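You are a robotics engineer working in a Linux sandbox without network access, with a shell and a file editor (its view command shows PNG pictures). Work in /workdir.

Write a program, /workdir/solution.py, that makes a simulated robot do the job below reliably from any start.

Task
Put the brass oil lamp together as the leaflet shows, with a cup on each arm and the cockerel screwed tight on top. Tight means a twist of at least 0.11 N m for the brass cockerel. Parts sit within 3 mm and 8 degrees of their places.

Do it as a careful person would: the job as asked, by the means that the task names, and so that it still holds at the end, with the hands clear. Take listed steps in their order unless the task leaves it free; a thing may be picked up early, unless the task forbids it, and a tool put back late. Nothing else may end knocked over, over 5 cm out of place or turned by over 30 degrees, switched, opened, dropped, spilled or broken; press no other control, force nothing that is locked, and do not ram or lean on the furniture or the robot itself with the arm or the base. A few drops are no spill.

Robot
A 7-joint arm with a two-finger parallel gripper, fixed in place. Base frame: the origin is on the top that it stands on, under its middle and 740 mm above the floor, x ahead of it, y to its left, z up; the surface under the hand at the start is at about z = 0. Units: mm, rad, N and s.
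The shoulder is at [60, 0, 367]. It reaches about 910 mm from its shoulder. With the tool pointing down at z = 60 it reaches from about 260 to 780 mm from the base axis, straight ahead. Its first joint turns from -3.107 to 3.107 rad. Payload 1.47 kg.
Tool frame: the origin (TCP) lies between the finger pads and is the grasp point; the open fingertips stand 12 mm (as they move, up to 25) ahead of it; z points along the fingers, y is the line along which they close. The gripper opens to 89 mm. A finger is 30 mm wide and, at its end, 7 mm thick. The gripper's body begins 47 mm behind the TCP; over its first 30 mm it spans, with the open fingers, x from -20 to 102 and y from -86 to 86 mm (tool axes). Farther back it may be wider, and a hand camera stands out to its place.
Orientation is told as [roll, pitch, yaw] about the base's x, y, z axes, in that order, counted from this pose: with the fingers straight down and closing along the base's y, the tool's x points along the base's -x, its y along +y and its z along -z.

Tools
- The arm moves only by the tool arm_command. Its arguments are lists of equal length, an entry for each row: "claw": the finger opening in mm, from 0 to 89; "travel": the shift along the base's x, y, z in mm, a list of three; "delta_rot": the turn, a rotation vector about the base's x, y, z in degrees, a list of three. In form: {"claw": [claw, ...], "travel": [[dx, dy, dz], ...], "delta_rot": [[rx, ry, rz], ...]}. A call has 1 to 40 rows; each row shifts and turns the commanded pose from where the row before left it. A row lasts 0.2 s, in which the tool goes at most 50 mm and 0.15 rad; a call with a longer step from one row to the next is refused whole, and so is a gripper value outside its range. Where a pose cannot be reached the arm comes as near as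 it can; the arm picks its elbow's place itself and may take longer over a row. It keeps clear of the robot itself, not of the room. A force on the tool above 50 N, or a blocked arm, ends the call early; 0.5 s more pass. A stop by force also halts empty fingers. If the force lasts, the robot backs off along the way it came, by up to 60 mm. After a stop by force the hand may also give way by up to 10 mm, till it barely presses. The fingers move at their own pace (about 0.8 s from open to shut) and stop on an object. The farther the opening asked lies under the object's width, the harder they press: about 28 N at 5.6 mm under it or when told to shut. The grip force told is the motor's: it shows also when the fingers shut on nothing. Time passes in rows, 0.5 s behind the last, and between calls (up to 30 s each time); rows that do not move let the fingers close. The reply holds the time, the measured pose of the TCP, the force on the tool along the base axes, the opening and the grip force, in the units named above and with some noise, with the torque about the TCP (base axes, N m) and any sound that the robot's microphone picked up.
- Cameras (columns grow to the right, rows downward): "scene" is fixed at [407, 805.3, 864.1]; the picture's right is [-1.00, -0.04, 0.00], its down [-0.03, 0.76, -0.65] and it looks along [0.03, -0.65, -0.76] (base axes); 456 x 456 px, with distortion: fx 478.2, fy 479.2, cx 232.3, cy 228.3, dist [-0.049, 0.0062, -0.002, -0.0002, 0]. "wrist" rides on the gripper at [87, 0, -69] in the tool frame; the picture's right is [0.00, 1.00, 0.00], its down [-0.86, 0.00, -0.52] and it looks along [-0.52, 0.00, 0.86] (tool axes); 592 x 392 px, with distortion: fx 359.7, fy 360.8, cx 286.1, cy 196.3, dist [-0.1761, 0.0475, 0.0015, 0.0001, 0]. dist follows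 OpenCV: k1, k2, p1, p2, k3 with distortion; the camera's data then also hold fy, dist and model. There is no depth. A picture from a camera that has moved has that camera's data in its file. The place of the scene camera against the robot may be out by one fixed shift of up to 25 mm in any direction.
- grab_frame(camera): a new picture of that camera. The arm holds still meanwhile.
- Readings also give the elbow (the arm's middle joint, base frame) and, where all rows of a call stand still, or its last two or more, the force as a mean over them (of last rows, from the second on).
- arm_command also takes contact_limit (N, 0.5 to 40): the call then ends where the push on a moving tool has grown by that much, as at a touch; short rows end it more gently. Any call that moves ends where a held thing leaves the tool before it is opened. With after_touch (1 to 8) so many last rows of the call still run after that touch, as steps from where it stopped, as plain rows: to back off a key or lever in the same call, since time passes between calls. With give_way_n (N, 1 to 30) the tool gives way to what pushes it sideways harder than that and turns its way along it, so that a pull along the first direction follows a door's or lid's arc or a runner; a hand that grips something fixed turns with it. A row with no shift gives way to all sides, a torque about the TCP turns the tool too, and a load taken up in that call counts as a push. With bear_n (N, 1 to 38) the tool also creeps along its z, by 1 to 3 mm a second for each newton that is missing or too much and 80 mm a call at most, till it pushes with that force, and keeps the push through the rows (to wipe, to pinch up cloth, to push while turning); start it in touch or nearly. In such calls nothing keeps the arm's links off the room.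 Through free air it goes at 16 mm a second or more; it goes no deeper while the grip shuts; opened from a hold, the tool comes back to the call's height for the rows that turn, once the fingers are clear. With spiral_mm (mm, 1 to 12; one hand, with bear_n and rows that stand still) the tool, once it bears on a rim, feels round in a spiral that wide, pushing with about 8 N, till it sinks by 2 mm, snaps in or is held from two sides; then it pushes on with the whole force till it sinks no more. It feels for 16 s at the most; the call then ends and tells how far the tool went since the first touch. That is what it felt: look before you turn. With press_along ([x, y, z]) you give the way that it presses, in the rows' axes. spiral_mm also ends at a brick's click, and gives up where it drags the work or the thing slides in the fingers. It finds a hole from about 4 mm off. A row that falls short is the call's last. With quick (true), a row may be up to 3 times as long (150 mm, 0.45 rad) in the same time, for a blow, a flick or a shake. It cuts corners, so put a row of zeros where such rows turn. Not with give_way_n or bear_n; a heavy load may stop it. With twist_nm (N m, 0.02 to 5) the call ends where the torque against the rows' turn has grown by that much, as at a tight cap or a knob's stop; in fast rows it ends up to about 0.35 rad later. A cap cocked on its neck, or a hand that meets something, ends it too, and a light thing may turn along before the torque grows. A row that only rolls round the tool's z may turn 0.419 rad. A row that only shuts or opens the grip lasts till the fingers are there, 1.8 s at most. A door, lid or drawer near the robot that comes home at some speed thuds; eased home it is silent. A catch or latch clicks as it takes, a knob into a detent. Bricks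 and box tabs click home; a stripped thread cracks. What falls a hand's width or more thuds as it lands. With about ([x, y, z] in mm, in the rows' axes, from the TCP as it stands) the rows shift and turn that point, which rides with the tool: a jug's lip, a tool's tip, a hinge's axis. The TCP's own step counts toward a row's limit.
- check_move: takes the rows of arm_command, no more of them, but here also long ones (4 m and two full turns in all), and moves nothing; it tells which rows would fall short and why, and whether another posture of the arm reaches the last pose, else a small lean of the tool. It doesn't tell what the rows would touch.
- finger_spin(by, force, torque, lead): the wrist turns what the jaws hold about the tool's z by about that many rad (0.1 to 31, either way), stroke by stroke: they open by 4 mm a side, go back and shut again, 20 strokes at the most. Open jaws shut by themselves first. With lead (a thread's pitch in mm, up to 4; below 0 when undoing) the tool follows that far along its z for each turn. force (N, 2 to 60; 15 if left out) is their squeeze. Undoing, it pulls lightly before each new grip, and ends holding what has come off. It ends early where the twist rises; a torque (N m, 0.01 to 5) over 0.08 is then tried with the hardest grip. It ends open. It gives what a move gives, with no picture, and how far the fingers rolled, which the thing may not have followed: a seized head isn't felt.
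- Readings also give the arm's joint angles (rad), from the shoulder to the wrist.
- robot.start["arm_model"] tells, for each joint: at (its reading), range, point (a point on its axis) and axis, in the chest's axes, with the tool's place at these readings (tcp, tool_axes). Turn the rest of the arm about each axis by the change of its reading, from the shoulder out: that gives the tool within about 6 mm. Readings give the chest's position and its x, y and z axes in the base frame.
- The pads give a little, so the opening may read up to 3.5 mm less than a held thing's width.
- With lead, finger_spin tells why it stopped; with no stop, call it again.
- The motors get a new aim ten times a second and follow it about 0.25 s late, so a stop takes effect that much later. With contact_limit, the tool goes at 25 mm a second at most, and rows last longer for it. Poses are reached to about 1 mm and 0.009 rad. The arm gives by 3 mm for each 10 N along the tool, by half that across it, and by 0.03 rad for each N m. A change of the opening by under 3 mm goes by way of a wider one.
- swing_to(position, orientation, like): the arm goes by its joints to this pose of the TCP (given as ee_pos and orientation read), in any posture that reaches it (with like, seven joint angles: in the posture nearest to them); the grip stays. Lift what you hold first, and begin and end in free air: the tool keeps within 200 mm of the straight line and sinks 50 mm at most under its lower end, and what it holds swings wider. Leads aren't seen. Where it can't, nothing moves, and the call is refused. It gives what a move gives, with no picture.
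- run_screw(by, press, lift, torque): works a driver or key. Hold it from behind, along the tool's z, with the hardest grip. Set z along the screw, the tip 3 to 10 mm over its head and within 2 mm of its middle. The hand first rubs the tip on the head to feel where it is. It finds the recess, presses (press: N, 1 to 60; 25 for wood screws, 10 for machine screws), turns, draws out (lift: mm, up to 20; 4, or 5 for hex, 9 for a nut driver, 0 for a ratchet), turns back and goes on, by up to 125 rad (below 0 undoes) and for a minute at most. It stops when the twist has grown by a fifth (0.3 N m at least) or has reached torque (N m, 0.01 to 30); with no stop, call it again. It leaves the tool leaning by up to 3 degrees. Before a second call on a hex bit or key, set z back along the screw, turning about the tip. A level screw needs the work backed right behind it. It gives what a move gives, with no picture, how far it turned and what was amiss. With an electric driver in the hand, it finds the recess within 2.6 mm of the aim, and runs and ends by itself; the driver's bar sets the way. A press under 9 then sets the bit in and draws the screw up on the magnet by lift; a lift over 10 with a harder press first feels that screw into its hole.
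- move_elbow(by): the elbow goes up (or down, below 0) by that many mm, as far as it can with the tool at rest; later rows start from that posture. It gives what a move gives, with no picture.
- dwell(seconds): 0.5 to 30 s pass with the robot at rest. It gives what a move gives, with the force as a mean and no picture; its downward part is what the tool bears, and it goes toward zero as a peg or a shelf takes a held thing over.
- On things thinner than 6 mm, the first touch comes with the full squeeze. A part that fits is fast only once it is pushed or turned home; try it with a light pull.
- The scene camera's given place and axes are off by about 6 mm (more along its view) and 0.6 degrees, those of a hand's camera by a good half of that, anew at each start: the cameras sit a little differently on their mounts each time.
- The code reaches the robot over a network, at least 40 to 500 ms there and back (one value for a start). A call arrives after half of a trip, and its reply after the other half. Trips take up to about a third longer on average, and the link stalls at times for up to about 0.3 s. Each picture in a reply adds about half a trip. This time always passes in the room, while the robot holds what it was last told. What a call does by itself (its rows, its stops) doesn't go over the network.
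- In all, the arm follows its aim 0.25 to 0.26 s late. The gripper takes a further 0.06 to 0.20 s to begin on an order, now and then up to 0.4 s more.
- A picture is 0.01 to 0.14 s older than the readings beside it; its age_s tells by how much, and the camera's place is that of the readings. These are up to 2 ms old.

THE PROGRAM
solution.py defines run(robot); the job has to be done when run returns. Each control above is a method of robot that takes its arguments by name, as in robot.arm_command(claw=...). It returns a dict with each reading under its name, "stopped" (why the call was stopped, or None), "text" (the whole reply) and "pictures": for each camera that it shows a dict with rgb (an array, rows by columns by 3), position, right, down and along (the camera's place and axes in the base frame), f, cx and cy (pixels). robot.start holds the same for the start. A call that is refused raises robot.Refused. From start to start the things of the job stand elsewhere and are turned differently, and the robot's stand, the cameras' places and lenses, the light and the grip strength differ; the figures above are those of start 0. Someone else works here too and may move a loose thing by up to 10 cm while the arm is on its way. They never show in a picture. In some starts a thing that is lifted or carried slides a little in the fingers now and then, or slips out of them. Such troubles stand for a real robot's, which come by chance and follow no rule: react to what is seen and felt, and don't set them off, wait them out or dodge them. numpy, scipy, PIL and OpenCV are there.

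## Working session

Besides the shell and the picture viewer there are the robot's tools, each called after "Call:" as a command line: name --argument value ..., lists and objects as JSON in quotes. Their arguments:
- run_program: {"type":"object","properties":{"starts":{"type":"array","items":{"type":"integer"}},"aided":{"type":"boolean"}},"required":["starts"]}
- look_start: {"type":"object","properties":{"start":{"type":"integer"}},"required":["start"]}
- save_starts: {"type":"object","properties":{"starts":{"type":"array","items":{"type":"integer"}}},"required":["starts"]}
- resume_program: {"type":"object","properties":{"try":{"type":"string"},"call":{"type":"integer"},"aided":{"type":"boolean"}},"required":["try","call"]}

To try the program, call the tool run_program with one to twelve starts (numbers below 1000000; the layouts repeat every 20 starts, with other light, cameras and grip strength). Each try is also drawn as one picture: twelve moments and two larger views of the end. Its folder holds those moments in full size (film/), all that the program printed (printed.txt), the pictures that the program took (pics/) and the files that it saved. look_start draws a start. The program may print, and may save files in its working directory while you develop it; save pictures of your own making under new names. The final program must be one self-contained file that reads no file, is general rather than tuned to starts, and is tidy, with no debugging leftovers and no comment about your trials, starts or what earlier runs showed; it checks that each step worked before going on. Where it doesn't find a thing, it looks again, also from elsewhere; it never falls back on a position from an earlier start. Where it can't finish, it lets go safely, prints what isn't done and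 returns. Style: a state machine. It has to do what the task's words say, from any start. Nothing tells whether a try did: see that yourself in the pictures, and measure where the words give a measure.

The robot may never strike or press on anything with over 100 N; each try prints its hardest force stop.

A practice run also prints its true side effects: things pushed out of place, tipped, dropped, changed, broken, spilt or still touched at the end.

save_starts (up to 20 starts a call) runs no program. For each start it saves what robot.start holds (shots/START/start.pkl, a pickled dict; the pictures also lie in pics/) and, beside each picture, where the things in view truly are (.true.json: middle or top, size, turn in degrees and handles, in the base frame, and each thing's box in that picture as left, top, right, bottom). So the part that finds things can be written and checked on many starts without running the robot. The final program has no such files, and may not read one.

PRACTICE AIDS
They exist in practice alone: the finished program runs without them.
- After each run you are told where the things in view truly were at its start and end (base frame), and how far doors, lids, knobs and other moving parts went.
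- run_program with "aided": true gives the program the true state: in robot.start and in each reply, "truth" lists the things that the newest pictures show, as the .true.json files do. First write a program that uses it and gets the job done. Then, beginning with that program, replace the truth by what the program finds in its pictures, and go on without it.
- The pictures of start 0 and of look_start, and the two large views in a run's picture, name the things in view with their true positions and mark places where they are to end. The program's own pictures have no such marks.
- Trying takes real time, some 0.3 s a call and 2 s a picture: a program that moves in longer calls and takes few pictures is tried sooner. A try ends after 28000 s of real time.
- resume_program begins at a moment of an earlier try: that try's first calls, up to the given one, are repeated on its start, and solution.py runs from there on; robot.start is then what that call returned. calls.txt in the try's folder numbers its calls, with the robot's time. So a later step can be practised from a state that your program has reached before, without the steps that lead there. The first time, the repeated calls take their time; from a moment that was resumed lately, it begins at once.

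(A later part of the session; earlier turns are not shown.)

```bash
cd /workdir && sed -n 1330,1760p solution.py
```

```text
    def onto_table(self, part, hold, grip):
        """The ways to stand a part on the table, and after them those to lay it down."""
        spots = self.spots(part)[:12]
        for angle in deg([0, 80, -80, 105, -105, 40, -40]):
            rest = part.at(pose(turn=angle * grip[1, :3])).settle()
            tips = apply(rest.T @ inverse(grip), box_corners(finger_boxes(hold.width)))[..., 2].min()
            rest.T = raised(rest.T, np.clip(4 - tips, 0, 12))
            for few in (spots[:4], spots[4:]):
                goals = [pose(spot - rest.middle * [1, 1, 0]) @ rest.spun(a).T for spot in few for a in ALL_ROUND]
                yield from itertools.islice(self.placings(part, hold, grip, goals, 15), 4)

    def takings(self, part, hold):
        """Yields (cost, tool pose at the part, tool pose over it, posture) for the ways to get a hold:
        from straight above, from higher up, or along the fingers."""
        lift = part.corners[:, 2].max() + 35 - apply(part.T, hold.height * UP)[2]
        tips = box_corners(finger_boxes(hold.opening))
        ends = [end for end in part.T @ inverse(hold.grips)
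                if abs(end[2, 1]) < 0.4 and end[2, 2] < -0.5 and apply(end, tips)[..., 2].min() > 2]
        paths = [(pose(lift * way) @ end, end) for end in ends for way in (UP, 2.2 * UP, end[:3, 2] / end[2, 2])]
        costs = [extra + 3 * abs(end[2, 1]) for end in ends for extra in (0, 0.5, 1)]
        for cost, k, q in self.arm.postures(paths, costs, hold.opening, [part]):
            over, end = paths[k]
            tried = any(norm((over - T)[:3, 3]) < 8 and norm(turn_between(over, T)) < 0.1 for T in self.dead_ends)
            if not tried and self.room.can_lift(part, (over - end)[:3, 3]):
                yield cost, end, over, q

    def can_take(self, part):
        return any(next(self.takings(part, hold), None) for hold in holds_for(part))

    def in_the_way_of(self, part):
        """If a part cannot be taken, the nearest loose part that can."""
        if self.can_take(part):
            return None
        near = sorted(self.loose(), key=lambda t: norm(t.middle - part.middle))[1:]
        return next((t for t in near if norm(t.middle - part.middle) < 160 and self.can_take(t)), None)

    def cut_off_by(self, part):
        """A loose part that can be taken now, but no longer with this one on the lamp, however it sits there."""
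        known = list(self.things)
        placed = [part.at(pose(seat) @ spin(a)) for seat in self.seats(part.kind)
                  for a in SPINS.get(part.kind, [0])[::3]]
        for later in self.loose():
            if later is not part:
                self.things[:] = self.besides(part) + placed
                cut_off = not self.can_take(later)
                self.things[:] = known
                if cut_off and self.can_take(later):
                    return later
        return None

    def pickings(self, part):
        """Yields ((hold, tool pose at the part, whether that hold serves for the lamp), tool pose over it, posture).
        Easy ways come first, and last those that only serve to bring the part to a handier spot."""
        holds = holds_for(part)
        first = self.fumbles[part.kind] % len(holds)
        later = []
        for hold in holds[first:] + holds[:first]:
            ways = list(itertools.islice(self.takings(part, hold), 2))
            serves = bool(ways and hold.exact and not self.early
                          and next(self.onto_lamp(part, hold, hold.grips[0]), None))
            for cost, end, over, q in ways:
                if serves and cost < 1.8:
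                    yield (hold, end, True), over, q
                else:
                    later.append((cost + 4 * (not serves), ((hold, end, serves), over, q)))
        yield from (option for _, option in sorted(later, key=lambda o: o[0]))

    # ------------------------------------------------------------ handling

    def rise(self, height):
        """Takes the hand straight up, as far as that goes, until all of it is above a height, and opens it."""
        arm = self.arm
        lowest = apply(arm.T, box_corners(np.vstack([finger_boxes(89), body_boxes(89)])))[..., 2].min()
        if lowest < height:
            arm.line(raised(arm.T, height - lowest), pace=30)
        if arm.claw < 89:
            arm.grip(89)

    def close_on(self, hold):
        """Shuts the fingers and tells whether they have found the width of a hold."""
        self.arm.grip(0)
        return -4.5 < self.arm.opening - hold.width < 2.5

    def let_go(self, where):
        self.part.T, self.part.where, self.arm.load = self.seat, where, None
        self.arm.grip(self.hold.opening)

    def height(self):
        """How far the held part is above its seat."""
        return (self.arm.T @ self.arm.load[1])[2, 3] - self.seat[2, 3]

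    def over_seat(self, height):
        """The tool's pose with the held part so high above its seat."""
        return raised(self.seat, height) @ inverse(self.arm.load[1])

    def sink(self):
        """Lowers the held part on its rod or peg, and tells whether it came to rest where it should."""
        arm, depth = self.arm, depth_of(self.part.kind)
        nudges = [{}, {"spiral_mm": 4}, {}]
        for _ in range(16):
            before = self.height()
            if before > max(depth - 4, 4):
                aim, pace, limit = depth - 7, 2, 4
            elif before > 8:
                aim, pace, limit = max(before - 40, 5), 5, 7
            else:
                aim, pace, limit = -5, 1.5, 5
            stopped = arm.line(self.over_seat(aim), pace, rest=1, contact_limit=limit)
            if not stopped and aim < -3:
                return False
            if stopped and self.height() < 2:
                return True
            if before - self.height() < 1:
                self.follow_load()
                if self.height() < 2:
                    return True
                if not nudges:
                    return False
                arm.call("arm_command", **arm.rows(rest=7), bear_n=6, press_along=[0, 0, -1], **nudges.pop(0))
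                place = (arm.T @ arm.load[1])[:2, 3]
                if norm(place - self.seat[:2, 3]) > 11:
                    return False
                if self.height() < before - 2:
                    self.seat[:2, 3] = place
                if self.height() < 2:
                    return True
        return False

    def twist(self, angle, pace, rest=0, **options):
        """Turns the tool clockwise, at pace rad a row. Returns how far it went and why it stopped early."""
        arm, before = self.arm, heading_of(self.arm.T)
        rows = arm.rows(turn=-angle * UP, count=int(angle / pace) + 1, rest=rest)
        stopped = arm.call("arm_command", **rows, **options)
        if "crack" in arm.reading["text"]:
            print("The thread cracked.")
        return angle / 2 + wrap(before - heading_of(arm.T) - angle / 2), stopped or ""

    def tighten(self):
        """Turns the seated cockerel on in small steps, until its twist is well above the one asked for or the fingers
        begin to slip round the nut. The twist is the mean of three steps. Returns how far the tool went."""
        arm, opening = self.arm, self.arm.opening
        turn, readings, twist = 0.0, [], 0.0
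        while len(readings) < 9 and twist < 2 * TIGHT and arm.opening < opening + 0.5:
            turn += self.twist(deg(4), 0.04)[0]
            readings.append(arm.reading["ft_torque"][2])
            twist = max(twist, sum(readings[-3:]) / 3)
        self.tight = twist > 1.5 * TIGHT
        return turn

    def stroke(self, roll):
        """Screws on from a roll of the wrist, pressing lightly, until the cockerel is seated or the wrist can go
        no farther. Returns the roll that was reached."""
        for _ in range(3):
            turn, stopped = self.twist(LAST_ROLL - roll, 0.12, rest=1, bear_n=5, twist_nm=TIGHT)
            roll += turn + (self.tighten() if "torque" in stopped else 0)
            if stopped or roll > LAST_ROLL - 0.3:
                break
        return roll

    # ------------------------------------------------------------ states: finding the parts

    def survey(self):
        """Looks all round from high above the work, for the leaflet and the parts."""
        arm = self.arm
        self.rise(400)
        self.views = []
        for turn in deg(np.arange(30, 360, 60)):
            T = tool_pose(self.centre + 430 * UP, bearing(self.centre - arm.chain.shoulder) + turn, deg(-5))
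            with suppress(NoWay):
                arm.travel((None, T, q) for _, _, q in arm.postures([(T, T)], [0], arm.opening))
                self.views.append(self.look())
        if not self.views:
            raise NoWay("no clear way to look at the table")
        if self.room.leaflet is None:
            self.room.leaflet = find_leaflet(self.views, self.centre)
        self.identify(self.views)
        return State.CHOOSE

    def search(self):
        """Looks for what is missing: where it was lost, then along the table. Failing that, all is surveyed anew."""
        places = [] if self.lost_at is None else [self.lost_at]
        places += [self.centre + x * self.room.leaflet[:3, 0] for x in (280, -280, 0, 520, -520)]
        self.lost_at = None
        for place in places:
            self.room.floor = 265.0 if "foot" in self.missing() else 80.0
            self.rise(self.room.floor + 25)
            with suppress(NoWay):
                views = self.look_round(place, 300 + 0.6 * self.room.floor, (-10, 5, -25, 20), 3)
                self.views += views
                self.identify(views)
            if not self.missing():
                return State.CHOOSE
        print(f"Not found: {', '.join(self.missing())}.")
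        self.things[:] = [t for t in self.things if t not in self.loose()]
        self.setbacks += PATIENCE / 2
        return State.SURVEY if self.setbacks <= PATIENCE else State.GIVE_UP

    def calibrate(self):
        """Measures the foot from four sides, and with it the camera's error on its mount."""
        used = []
        for height, distance, tilts in ((60, 290, (20, 10, 0)), (110, 270, (35, 25, 10)), (50, 270, (-5, 5, 15)),
                                        (120, 260, (30, 20, 10))):
            self.arm.aim_at(self.foot.position + height * UP, distance, ALL_ROUND, deg(tilts),
                            lambda h: sum(2.5 * max(0, 1 - abs(wrap(h - u)) / 1.7) for u in used))
            used.append(heading_of(self.arm.T))
            self.views.append(self.look())
        for reach in (5, 2):
            self.eye.fit(self.things, self.views, RESTING, reach=reach, calibrate=True)
            self.eye.calibrated = True
            for thing in self.things:
                thing.settle()
        if self.eye.misses(self.foot, self.views[-1], self.loose()):
            self.eye, self.views, self.things[:] = Eye(), [], []
            return self.lose(self.foot)
        self.homes = [t.position.copy() for t in self.things]
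        return State.CHOOSE

    # ------------------------------------------------------------ states: one part after the other

    def choose(self):
        """Takes the leaflet's next step, but first moves any part that is in its way or that it would cut off."""
        if self.setbacks > PATIENCE:
            return State.GIVE_UP
        if self.missing():
            return State.SEARCH
        self.room.floor = 0.0
        if not self.eye.calibrated:
            return State.CALIBRATE
        if self.doubt:
            return State.VERIFY
        if self.named("cockerel").where == "lamp" and not self.tight:
            self.part = self.named("cockerel")
            return State.SCREW
        waiting = sorted(self.loose(), key=lambda t: (PARTS.index(t.kind), -abs(norm(t.position) - 480)))
        if not waiting:
            return State.INSPECT
        self.part = self.in_the_way_of(waiting[0]) or self.cut_off_by(waiting[0]) or waiting[0]
        self.early = self.part is not waiting[0]
        return State.MEASURE

    def measure(self):
        """Measures the next part from close by."""
        part = self.part
        self.views = self.look_round(part.middle, 170 + 1.5 * part.radius, (5, -10, 20, -25, 35), 3 - part.upright)
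        seen, share = self.refit(part, reach=6)
        if share < 0.55 or abs(seen.corners[:, 2].min()) > 4 or abs(lean(seen.T) - lean(part.T)) > deg(12):
            return self.lose(part)
        part.T = seen.settle().T
        return State.PICK

    def pick(self):
        """Takes the part, after a last look from above it and another from between the fingers."""
        arm, part, others = self.arm, self.part, self.besides(self.part)
        self.hold, end, serves = arm.travel(self.pickings(part))
        over, grip = arm.T, inverse(end) @ part.T
        self.views.append(self.look())
        if self.eye.misses(part, self.views[-1], others, within=3):
            return self.lose(part)
        self.eye.fit([part], self.views, leeway(part), others, reach=2)
        end = part.settle().T @ inverse(grip)
        arm.grip(self.hold.opening)
        arm.line(end, pace=5, rest=1, contact_limit=5)
        there = not self.eye.misses(part, self.look(), others, within=5)
        arrived = norm(arm.T[:3, 3] - end[:3, 3]) < 3
        if not (there and arrived and self.close_on(self.hold)):
            self.fumbles[part.kind] += there
            if there and not arrived:
                self.dead_ends.append(over)
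            arm.grip(self.hold.opening)
            arm.back_off()
            return self.lose(part)
        view = self.look()
        grip = inverse(view.tool) @ part.T
        grip[1, 3] -= apply(grip, self.hold.height * UP)[1]
        part.T, part.where, arm.load = view.tool @ grip, "hand", (part, grip)
        self.likeness = Likeness(part, view)
        arm.back_off()
        self.follow_load()
        return State.CARRY if serves else State.PUT_DOWN

    def carry(self):
        """Brings the part over its seat, and checks that the lamp is still there and the part held as before."""
        kind = self.part.kind
        self.seat = self.arm.travel(self.onto_lamp(self.part, self.hold, self.arm.load[1]))
        if self.eye.misses(self.lamp(), self.follow_load(), self.loose() + [self.part]):
            self.room.avoid(self.foot.position, 170, ROD_TOP)
            self.lose(self.foot)
            return State.PUT_DOWN
        if not self.likeness.is_telling(self.arm.load[1]) and (self.likeness.end_on or self.fumbles[kind] < 2):
            print(f"The {kind} has slid in the fingers and is gripped anew.")
            self.fumbles[kind] += 1
            return State.PUT_DOWN
        return State.LOWER

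    def lower(self):
        """Lines the part up with its rod or peg and slides it down."""
        arm, depth = self.arm, depth_of(self.part.kind)
        arm.line(self.over_seat(depth + 5), pace=5, contact_limit=5)
        arm.settle(self.over_seat(depth + 5), within=0.6)
        if not self.sink():
            raise Trouble(f"the {self.part.kind} does not go to its seat")
        return State.RELEASE

    def release(self):
        """Lets go of the part on the lamp and draws the hand straight up."""
        arm, part = self.arm, self.part
        self.seat[:3, 3] = min(self.seats(part.kind), key=lambda place: norm(place - self.seat[:3, 3]))
        self.let_go("lamp")
        arm.line(raised(arm.T, max(depth_of(part.kind), part.height) + 30), pace=10)
        arm.grip(89)
        return State.VERIFY

    def verify(self):
        """Measures the lamp anew, and checks that the last part sits on it."""
        part, foot, self.doubt = self.part, self.foot, False
        self.views = self.look_round(foot.position + 120 * UP, 260, (30, 20, 10, -5))
        lamp = self.lamp(without=part)
        share, _ = self.eye.fit([lamp], self.views, RESTING * [1, 1, 1, 1, 1, 0.01], self.loose() + [part], reach=4)
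        shift = (lamp.position - foot.position) * [1, 1, 0]
        if share[0] < 0.45:
            return self.lose(foot)
        for thing in [foot, *self.seated()]:
            thing.T = pose(shift * (0.5 if norm(shift) < 1.5 else 1)) @ thing.T
        for thing in self.seated():
            if (thing is part or thing.kind == "branch") and not self.sits(thing):
                return self.lose(thing)
        return State.CHOOSE

    def screw(self):
        """Takes the cockerel by its nut from straight above and turns it, half a turn a grip, until it is tight."""
        arm, bird, grip = self.arm, self.part, NUT_HOLD.grips[0]
        self.seat = raised(pose(self.foot.position), SCREWED)
        self.setbacks += 1
        paths = [(raised(end, 75), end) for end in bird.T @ inverse(NUT_HOLD.grips)]
        ways = sorted(arm.postures(paths, [0, 0], NUT_HOLD.opening, [bird]), key=lambda way: abs(way[2][6] + 0.7))
        end = arm.travel((paths[k][1], paths[k][0], q) for _, k, q in ways)
        arm.grip(NUT_HOLD.opening)
        arm.line(end, pace=5, rest=1, contact_limit=5)
        posture = arm.q
        for _ in range(24):
            if posture[6] < LAST_ROLL - 0.2:
                arm.settle(end, within=0.5)
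                if not self.close_on(NUT_HOLD):
                    raise Trouble("the fingers did not close on the cockerel's nut")
                held = inverse(arm.T) @ bird.T
                posture[6] = self.stroke(posture[6])
                turned = arm.T @ held
                height = np.clip(turned[2, 3], SCREWED, SEAT["cockerel"]) - SCREWED
                bird.T = raised(self.seat, height) @ spin(bearing(turned[:2, 0]))
                arm.grip(NUT_HOLD.opening)
            if self.tight or posture[6] < 0.2:
                break
            posture[6] -= np.pi
            end = pose(bird.position) @ spin(heading_of(arm.T) + np.pi) @ inverse(grip)
            arm.swing(end, posture)
        arm.back_off()
        arm.grip(89)
        return State.VERIFY

    def inspect(self):
        """Checks the branch, the cockerel and the cups, which hide and hold the rest, and takes the hand clear."""
        self.views = self.look_round(self.foot.position + 130 * UP, 280, (30, 20, 10, -5), 3)
        for thing in self.seated():
            if thing.kind in ("branch", "cockerel", "cup") and not self.sits(thing):
                return self.lose(thing)
        if not self.tight:
            return State.CHOOSE
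        self.rise(330)
        print("The lamp is assembled.")
        return State.FINISH

    # ------------------------------------------------------------ states: when something has gone wrong

    def dropped(self):
        """Takes the hand away from where it lost its part."""
        self.part.T = pose(self.arm.T[:3, 3])
        state = self.lose(self.part)
        self.arm.back_off()
        return state

    def recover(self):
        """Backs away as the hand came, and puts down what it holds."""
        arm, self.doubt = self.arm, self.part is not None
        if not arm.load:
            arm.grip(arm.opening + 20)
        arm.back_off()
        if arm.load:
            self.follow_load()
            return State.PUT_DOWN
        self.rise(290)
        return State.SURVEY if self.room.leaflet is None else State.CHOOSE

    def put_down(self):
        """Sets the held part on a free spot of the table."""
        arm, part = self.arm, self.part
        self.seat = arm.travel(self.onto_table(part, self.hold, arm.load[1]))
        self.follow_load()
        arm.line(self.over_seat(8), pace=5, contact_limit=5)
        arm.line(self.over_seat(-25), pace=1.5, contact_limit=4)
        self.let_go("table")
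        self.rise(part.corners[:, 2].max() + 30)
        self.setbacks += 0.5
        return State.CHOOSE if part.upright else self.lose(part)

    def give_up(self):
        """Lets go safely, takes the hand clear and says what is not done."""
        arm = self.arm
        if arm.load:
            with suppress(Trouble, Slipped):
                arm.back_off()
                self.put_down()
        with suppress(Trouble, Slipped):
            if arm.load:
                arm.line(raised(arm.T, -arm.T[2, 3]), pace=5, contact_limit=4)
        arm.load = None
        with suppress(Trouble):
            arm.grip(arm.opening + 20)
            self.rise(330)
        undone = list((Counter(PARTS[1:]) - Counter(t.kind for t in self.seated())).elements())
        print(f"Not on the lamp: {', '.join(undone) or 'nothing'}.")
        print("The cockerel is tight." if self.tight else "The cockerel is not screwed tight.")
        return State.FINISH


def run(robot):
    Job(robot).run()
```

Call:
run_program --starts '[121,122,123,124,125,126,127,128,137,139,157,159]'

```text
start 121: the program ran to its end; ended at 798 s after 423 calls; force stops 0; side effects: none; picture: runs/029_start121/film.png
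truly, at the start (base frame, mm): lamp foot middle [324.0, 154.0, 102.0], turned 163.0 degrees; drip pan middle [605.0, 116.0, 11.0], turned -129.0 degrees; tall column middle [523.0, 24.0, 33.0], turned -79.0 degrees; three-armed branch middle [273.0, -241.0, 13.0], turned -28.0 degrees; oil cup middle [434.0, 41.0, 17.0], turned 147.0 degrees; oil cup middle [666.0, 300.0, 17.0], turned -69.0 degrees; oil cup middle [475.0, 211.0, 17.0], turned 100.0 degrees; round bead middle [378.0, -143.0, 18.0], turned -27.0 degrees; brass cockerel middle [418.0, -36.0, 34.0], turned -36.0 degrees; leaflet middle [664.0, -101.0, 133.0], turned -133.0 degrees
truly, at the end (base frame, mm): lamp foot middle [326.0, 154.0, 102.0], turned 163.0 degrees; drip pan middle [326.0, 155.0, 51.0], turned -172.0 degrees; tall column middle [326.0, 155.0, 95.0], turned -96.0 degrees; three-armed branch middle [341.0, -148.0, 13.0], turned -50.0 degrees; oil cup middle [434.0, 41.0, 17.0], turned 147.0 degrees; oil cup middle [666.0, 300.0, 17.0], turned -69.0 degrees; oil cup middle [475.0, 211.0, 17.0], turned 100.0 degrees; round bead middle [378.0, -144.0, 18.0], turned -27.0 degrees; brass cockerel middle [533.0, 121.0, 11.0], turned 26.0 degrees; leaflet middle [664.0, -101.0, 133.0], turned -133.0 degrees
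The branch slipped from the fingers.
Looking for the branch.
Looking for the cockerel.
PICK: no clear way
PICK: no clear way
PICK: no clear way
PICK: no clear way
PICK: no clear way
PICK: no clear way
PICK: no clear way
Not on the lamp: branch, bead, cockerel, cup, cup, cup.
The cockerel is not screwed tight.

start 122: the program ran to its end; ended at 602 s after 325 calls; force stops 0; side effects: none; picture: runs/029_start122/film.png
truly, at the start (base frame, mm): lamp foot middle [300.0, -131.0, 102.0], turned 17.0 degrees; drip pan middle [451.0, -318.0, 11.0], turned -25.0 degrees; tall column middle [260.0, -308.0, 33.0], turned -121.0 degrees; three-armed branch middle [52.0, -253.0, 13.0], turned 172.0 degrees; oil cup middle [617.0, -290.0, 17.0], turned 24.0 degrees; oil cup middle [470.0, -77.0, 17.0], turned -18.0 degrees; oil cup middle [775.0, -314.0, 17.0], turned -145.0 degrees; round bead middle [328.0, -304.0, 18.0], turned -105.0 degrees; brass cockerel middle [273.0, -386.0, 34.0], turned -97.0 degrees; leaflet middle [300.0, -546.0, 133.0], turned -179.0 degrees
truly, at the end (base frame, mm): lamp foot middle [301.0, -131.0, 102.0], turned 17.0 degrees; drip pan middle [302.0, -131.0, 51.0], turned -58.0 degrees; tall column middle [301.0, -131.0, 95.0], turned -129.0 degrees; three-armed branch middle [288.0, -139.0, 141.0], turned 121.0 degrees; oil cup middle [301.0, -67.0, 155.0], turned 144.0 degrees; oil cup middle [247.0, -164.0, 155.0], turned -71.0 degrees; oil cup middle [358.0, -163.0, 155.0], turned -34.0 degrees; round bead middle [302.0, -131.0, 172.0], turned -69.0 degrees; brass cockerel middle [302.0, -130.0, 224.0], turned -115.0 degrees; leaflet middle [300.0, -546.0, 133.0], turned -179.0 degrees
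The lamp is assembled.

start 123: the program ran to its end; ended at 669 s after 363 calls; force stops 0; side effects: none; picture: runs/029_start123/film.png
truly, at the start (base frame, mm): lamp foot middle [301.0, -336.0, 102.0], turned -170.0 degrees; drip pan middle [298.0, -143.0, 11.0], turned -135.0 degrees; tall column middle [109.0, -268.0, 33.0], turned -176.0 degrees; three-armed branch middle [330.0, -628.0, 13.0], turned 166.0 degrees; oil cup middle [232.0, -481.0, 17.0], turned 1.0 degrees; oil cup middle [111.0, -148.0, 17.0], turned 79.0 degrees; oil cup middle [215.0, -2.0, 17.0], turned 164.0 degrees; round bead middle [177.0, -556.0, 18.0], turned 158.0 degrees; brass cockerel middle [154.0, -658.0, 34.0], turned -126.0 degrees
truly, at the end (base frame, mm): lamp foot middle [301.0, -336.0, 102.0], turned -170.0 degrees; drip pan middle [302.0, -336.0, 51.0], turned -90.0 degrees; tall column middle [301.0, -337.0, 95.0], turned -175.0 degrees; three-armed branch middle [315.0, -345.0, 141.0], turned -121.0 degrees; oil cup middle [357.0, -370.0, 155.0], turned 16.0 degrees; oil cup middle [245.0, -367.0, 155.0], turned -2.0 degrees; oil cup middle [304.0, -272.0, 155.0], turned -135.0 degrees; round bead middle [302.0, -337.0, 172.0], turned -149.0 degrees; brass cockerel middle [302.0, -335.0, 224.0], turned -125.0 degrees; leaflet middle [532.0, -329.0, 133.0], turned -90.0 degrees
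The cup slipped from the fingers.
Looking for the cup.
The lamp is assembled.

start 124: the program ran to its end; ended at 672 s after 339 calls; force stops 0; side effects: none; picture: runs/029_start124/film.png
truly, at the start (base frame, mm): lamp foot middle [445.0, 104.0, 102.0], turned 32.0 degrees; drip pan middle [649.0, 230.0, 11.0], turned 24.0 degrees; tall column middle [322.0, 56.0, 33.0], turned -121.0 degrees; three-armed branch middle [378.0, -91.0, 13.0], turned -168.0 degrees; oil cup middle [430.0, 317.0, 17.0], turned 15.0 degrees; oil cup middle [559.0, 437.0, 17.0], turned 156.0 degrees; oil cup middle [735.0, 375.0, 17.0], turned 6.0 degrees; round bead middle [514.0, -36.0, 18.0], turned 110.0 degrees; brass cockerel middle [222.0, 18.0, 34.0], turned -152.0 degrees; leaflet middle [721.0, -37.0, 133.0], turned -136.0 degrees
truly, at the end (base frame, mm): lamp foot middle [445.0, 105.0, 102.0], turned 32.0 degrees; drip pan middle [445.0, 105.0, 51.0], turned -30.0 degrees; tall column middle [445.0, 105.0, 95.0], turned -99.0 degrees; three-armed branch middle [445.0, 89.0, 141.0], turned -180.0 degrees; oil cup middle [390.0, 138.0, 155.0], turned 118.0 degrees; oil cup middle [445.0, 42.0, 155.0], turned 136.0 degrees; oil cup middle [501.0, 137.0, 155.0], turned 146.0 degrees; round bead middle [446.0, 105.0, 172.0], turned 124.0 degrees; brass cockerel middle [445.0, 106.0, 224.0], turned -81.0 degrees; leaflet middle [721.0, -37.0, 133.0], turned -136.0 degrees
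Looking for the cup.
The lamp is assembled.

start 125: the program ran to its end; ended at 648 s after 353 calls; force stops 0; side effects: none; picture: runs/029_start125/film.png
truly, at the start (base frame, mm): lamp foot middle [390.0, 198.0, 102.0], turned 65.0 degrees; drip pan middle [587.0, 111.0, 11.0], turned -44.0 degrees; tall column middle [455.0, 311.0, 33.0], turned -57.0 degrees; three-armed branch middle [242.0, -170.0, 13.0], turned 117.0 degrees; oil cup middle [502.0, -11.0, 17.0], turned -37.0 degrees; oil cup middle [675.0, 280.0, 17.0], turned 48.0 degrees; oil cup middle [752.0, 355.0, 17.0], turned 125.0 degrees; round bead middle [339.0, 52.0, 18.0], turned -150.0 degrees; brass cockerel middle [367.0, -25.0, 34.0], turned 74.0 degrees
truly, at the end (base frame, mm): lamp foot middle [391.0, 198.0, 102.0], turned 65.0 degrees; drip pan middle [392.0, 198.0, 51.0], turned -97.0 degrees; tall column middle [391.0, 198.0, 95.0], turned -42.0 degrees; three-armed branch middle [399.0, 184.0, 141.0], turned -150.0 degrees; oil cup middle [327.0, 197.0, 155.0], turned 41.0 degrees; oil cup middle [424.0, 253.0, 155.0], turned -31.0 degrees; oil cup middle [424.0, 142.0, 155.0], turned -137.0 degrees; round bead middle [392.0, 198.0, 172.0], turned -177.0 degrees; brass cockerel middle [391.0, 197.0, 224.0], turned 98.0 degrees; leaflet middle [650.0, -120.0, 133.0], turned -133.0 degrees
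The lamp is assembled.

start 126: the program ran to its end; ended at 705 s after 338 calls; force stops 0; side effects: none; picture: runs/029_start126/film.png
truly, at the start (base frame, mm): lamp foot middle [444.0, 51.0, 102.0], turned -122.0 degrees; drip pan middle [747.0, 166.0, 11.0], turned -16.0 degrees; tall column middle [536.0, 159.0, 33.0], turned -123.0 degrees; three-armed branch middle [257.0, -98.0, 13.0], turned 113.0 degrees; oil cup middle [776.0, 394.0, 17.0], turned 119.0 degrees; oil cup middle [491.0, 241.0, 17.0], turned -28.0 degrees; oil cup middle [678.0, 374.0, 17.0], turned 52.0 degrees; round bead middle [360.0, 133.0, 18.0], turned -143.0 degrees; brass cockerel middle [146.0, -241.0, 34.0], turned -126.0 degrees; leaflet middle [565.0, -173.0, 133.0], turned -126.0 degrees
truly, at the end (base frame, mm): lamp foot middle [444.0, 51.0, 102.0], turned -122.0 degrees; drip pan middle [444.0, 51.0, 51.0], turned -112.0 degrees; tall column middle [445.0, 51.0, 95.0], turned -137.0 degrees; three-armed branch middle [444.0, 36.0, 141.0], turned 180.0 degrees; oil cup middle [501.0, 83.0, 155.0], turned -18.0 degrees; oil cup middle [389.0, 84.0, 155.0], turned 141.0 degrees; oil cup middle [445.0, -13.0, 155.0], turned 95.0 degrees; round bead middle [445.0, 51.0, 172.0], turned -163.0 degrees; brass cockerel middle [444.0, 52.0, 224.0], turned -69.0 degrees
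Looking for the cup.
The lamp is assembled.

start 127: the program ran to its end; ended at 711 s after 363 calls; force stops 0; side effects: none; picture: runs/029_start127/film.png
truly, at the start (base frame, mm): lamp foot middle [409.0, 169.0, 102.0], turned -147.0 degrees; drip pan middle [645.0, 190.0, 11.0], turned -142.0 degrees; tall column middle [530.0, 32.0, 33.0], turned 5.0 degrees; three-armed branch middle [351.0, -106.0, 13.0], turned -130.0 degrees; oil cup middle [538.0, 279.0, 17.0], turned 157.0 degrees; oil cup middle [681.0, 352.0, 17.0], turned -56.0 degrees; oil cup middle [822.0, 342.0, 17.0], turned -126.0 degrees; round bead middle [377.0, 36.0, 18.0], turned -149.0 degrees; brass cockerel middle [291.0, 93.0, 34.0], turned -133.0 degrees; leaflet middle [648.0, -104.0, 133.0], turned -130.0 degrees
truly, at the end (base frame, mm): lamp foot middle [410.0, 170.0, 102.0], turned -147.0 degrees; drip pan middle [411.0, 170.0, 51.0], turned 169.0 degrees; tall column middle [409.0, 170.0, 95.0], turned 6.0 degrees; three-armed branch middle [426.0, 170.0, 141.0], turned -91.0 degrees; oil cup middle [377.0, 115.0, 155.0], turned -37.0 degrees; oil cup middle [380.0, 226.0, 155.0], turned -113.0 degrees; oil cup middle [474.0, 169.0, 155.0], turned 64.0 degrees; round bead middle [410.0, 170.0, 172.0], turned -160.0 degrees; brass cockerel middle [411.0, 170.0, 224.0], turned -175.0 degrees
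The lamp is assembled.

start 128: the program ran to its end; ended at 695 s after 322 calls; force stops 0; side effects: none; picture: runs/029_start128/film.png
truly, at the start (base frame, mm): lamp foot middle [356.0, 201.0, 102.0], turned -121.0 degrees; drip pan middle [596.0, 211.0, 11.0], turned 39.0 degrees; tall column middle [365.0, -94.0, 33.0], turned -87.0 degrees; three-armed branch middle [483.0, 52.0, 13.0], turned 41.0 degrees; oil cup middle [452.0, 383.0, 17.0], turned 111.0 degrees; oil cup middle [743.0, 444.0, 17.0], turned 119.0 degrees; oil cup middle [783.0, 348.0, 17.0], turned 97.0 degrees; round bead middle [320.0, 26.0, 18.0], turned -115.0 degrees
truly, at the end (base frame, mm): lamp foot middle [357.0, 202.0, 102.0], turned -121.0 degrees; drip pan middle [357.0, 202.0, 51.0], turned 9.0 degrees; tall column middle [356.0, 202.0, 95.0], turned -34.0 degrees; three-armed branch middle [343.0, 210.0, 141.0], turned 60.0 degrees; oil cup middle [302.0, 234.0, 155.0], turned 113.0 degrees; oil cup middle [413.0, 234.0, 155.0], turned -30.0 degrees; oil cup middle [357.0, 138.0, 155.0], turned 166.0 degrees; round bead middle [357.0, 202.0, 172.0], turned -67.0 degrees; brass cockerel middle [357.0, 203.0, 224.0], turned -84.0 degrees
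The lamp is assembled.

start 137: the program ran to its end; ended at 729 s after 327 calls; force stops 0; side effects: none; picture: runs/029_start137/film.png
truly, at the start (base frame, mm): lamp foot middle [489.0, 30.0, 102.0], turned 51.0 degrees; drip pan middle [477.0, 272.0, 11.0], turned 137.0 degrees; tall column middle [587.0, 194.0, 33.0], turned 95.0 degrees; three-armed branch middle [308.0, -106.0, 13.0], turned 27.0 degrees; oil cup middle [309.0, 166.0, 17.0], turned 151.0 degrees; oil cup middle [449.0, 428.0, 17.0], turned -155.0 degrees; oil cup middle [723.0, 185.0, 17.0], turned -145.0 degrees; round bead middle [214.0, -6.0, 18.0], turned 90.0 degrees; brass cockerel middle [186.0, -188.0, 34.0], turned -103.0 degrees
truly, at the end (base frame, mm): lamp foot middle [490.0, 30.0, 102.0], turned 51.0 degrees; drip pan middle [491.0, 30.0, 51.0], turned 99.0 degrees; tall column middle [490.0, 30.0, 95.0], turned 60.0 degrees; three-armed branch middle [474.0, 30.0, 141.0], turned 89.0 degrees; oil cup middle [427.0, 31.0, 155.0], turned -135.0 degrees; oil cup middle [524.0, 84.0, 155.0], turned -81.0 degrees; oil cup middle [521.0, -27.0, 155.0], turned -103.0 degrees; round bead middle [490.0, 30.0, 172.0], turned 4.0 degrees; brass cockerel middle [491.0, 31.0, 224.0], turned -111.0 degrees; leaflet middle [607.0, -118.0, 133.0], turned -137.0 degrees
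The lamp is assembled.

start 139: the program ran to its end; ended at 760 s after 395 calls; force stops 0; side effects: none; picture: runs/029_start139/film.png
truly, at the start (base frame, mm): lamp foot middle [448.0, 291.0, 102.0], turned 169.0 degrees; drip pan middle [185.0, 336.0, 11.0], turned 4.0 degrees; tall column middle [506.0, 181.0, 33.0], turned 165.0 degrees; three-armed branch middle [639.0, 259.0, 13.0], turned 9.0 degrees; oil cup middle [302.0, 123.0, 17.0], turned 22.0 degrees; oil cup middle [-51.0, 291.0, 17.0], turned -126.0 degrees; oil cup middle [26.0, 307.0, 17.0], turned 93.0 degrees; round bead middle [201.0, 117.0, 18.0], turned 96.0 degrees; brass cockerel middle [638.0, 125.0, 34.0], turned 27.0 degrees; leaflet middle [391.0, 528.0, 133.0], turned 2.0 degrees
truly, at the end (base frame, mm): lamp foot middle [493.0, 326.0, 102.0], turned 169.0 degrees; drip pan middle [494.0, 325.0, 51.0], turned -70.0 degrees; tall column middle [493.0, 325.0, 95.0], turned 156.0 degrees; three-armed branch middle [493.0, 342.0, 141.0], turned 0.0 degrees; oil cup middle [549.0, 293.0, 155.0], turned -15.0 degrees; oil cup middle [438.0, 295.0, 155.0], turned -69.0 degrees; oil cup middle [494.0, 390.0, 155.0], turned 119.0 degrees; round bead middle [493.0, 325.0, 172.0], turned -141.0 degrees; brass cockerel middle [492.0, 325.0, 224.0], turned 35.0 degrees; leaflet middle [393.0, 544.0, 133.0], turned -1.0 degrees
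Looking for the foot.
The pan has slid in the fingers and is gripped anew.
Looking for the pan.
The lamp is assembled.

start 157: the program ran to its end; ended at 648 s after 348 calls; force stops 0; side effects: none; picture: runs/029_start157/film.png
truly, at the start (base frame, mm): lamp foot middle [489.0, 30.0, 102.0], turned 51.0 degrees; drip pan middle [477.0, 272.0, 11.0], turned 137.0 degrees; tall column middle [587.0, 194.0, 33.0], turned 95.0 degrees; three-armed branch middle [308.0, -106.0, 13.0], turned 27.0 degrees; oil cup middle [309.0, 166.0, 17.0], turned 151.0 degrees; oil cup middle [449.0, 428.0, 17.0], turned -155.0 degrees; oil cup middle [723.0, 185.0, 17.0], turned -145.0 degrees; round bead middle [214.0, -6.0, 18.0], turned 90.0 degrees; brass cockerel middle [186.0, -188.0, 34.0], turned -103.0 degrees; leaflet middle [607.0, -118.0, 133.0], turned -137.0 degrees
truly, at the end (base frame, mm): lamp foot middle [489.0, 30.0, 102.0], turned 51.0 degrees; drip pan middle [489.0, 30.0, 51.0], turned 91.0 degrees; tall column middle [489.0, 29.0, 95.0], turned 55.0 degrees; three-armed branch middle [474.0, 30.0, 141.0], turned 89.0 degrees; oil cup middle [426.0, 30.0, 155.0], turned -134.0 degrees; oil cup middle [522.0, 85.0, 155.0], turned 135.0 degrees; oil cup middle [522.0, -27.0, 155.0], turned -104.0 degrees; round bead middle [489.0, 30.0, 172.0], turned 11.0 degrees; brass cockerel middle [490.0, 31.0, 224.0], turned -117.0 degrees; leaflet middle [607.0, -118.0, 133.0], turned -137.0 degrees
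The lamp is assembled.

start 159: the program ran to its end; ended at 645 s after 333 calls; force stops 0; side effects: none; picture: runs/029_start159/film.png
truly, at the start (base frame, mm): lamp foot middle [448.0, 291.0, 102.0], turned 169.0 degrees; drip pan middle [185.0, 336.0, 11.0], turned 4.0 degrees; tall column middle [506.0, 181.0, 33.0], turned 165.0 degrees; three-armed branch middle [639.0, 259.0, 13.0], turned 9.0 degrees; oil cup middle [302.0, 123.0, 17.0], turned 22.0 degrees; oil cup middle [-51.0, 291.0, 17.0], turned -126.0 degrees; oil cup middle [26.0, 307.0, 17.0], turned 93.0 degrees; round bead middle [201.0, 117.0, 18.0], turned 96.0 degrees; brass cockerel middle [638.0, 125.0, 34.0], turned 27.0 degrees; leaflet middle [391.0, 528.0, 133.0], turned 2.0 degrees
truly, at the end (base frame, mm): lamp foot middle [448.0, 291.0, 102.0], turned 169.0 degrees; drip pan middle [448.0, 290.0, 51.0], turned 1.0 degrees; tall column middle [448.0, 290.0, 95.0], turned 178.0 degrees; three-armed branch middle [444.0, 307.0, 141.0], turned 15.0 degrees; oil cup middle [403.0, 246.0, 155.0], turned -56.0 degrees; oil cup middle [432.0, 353.0, 155.0], turned -131.0 degrees; oil cup middle [510.0, 275.0, 155.0], turned -54.0 degrees; round bead middle [448.0, 290.0, 172.0], turned -18.0 degrees; brass cockerel middle [447.0, 290.0, 224.0], turned 39.0 degrees; leaflet middle [391.0, 528.0, 133.0], turned 2.0 degrees
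The lamp is assembled.
```

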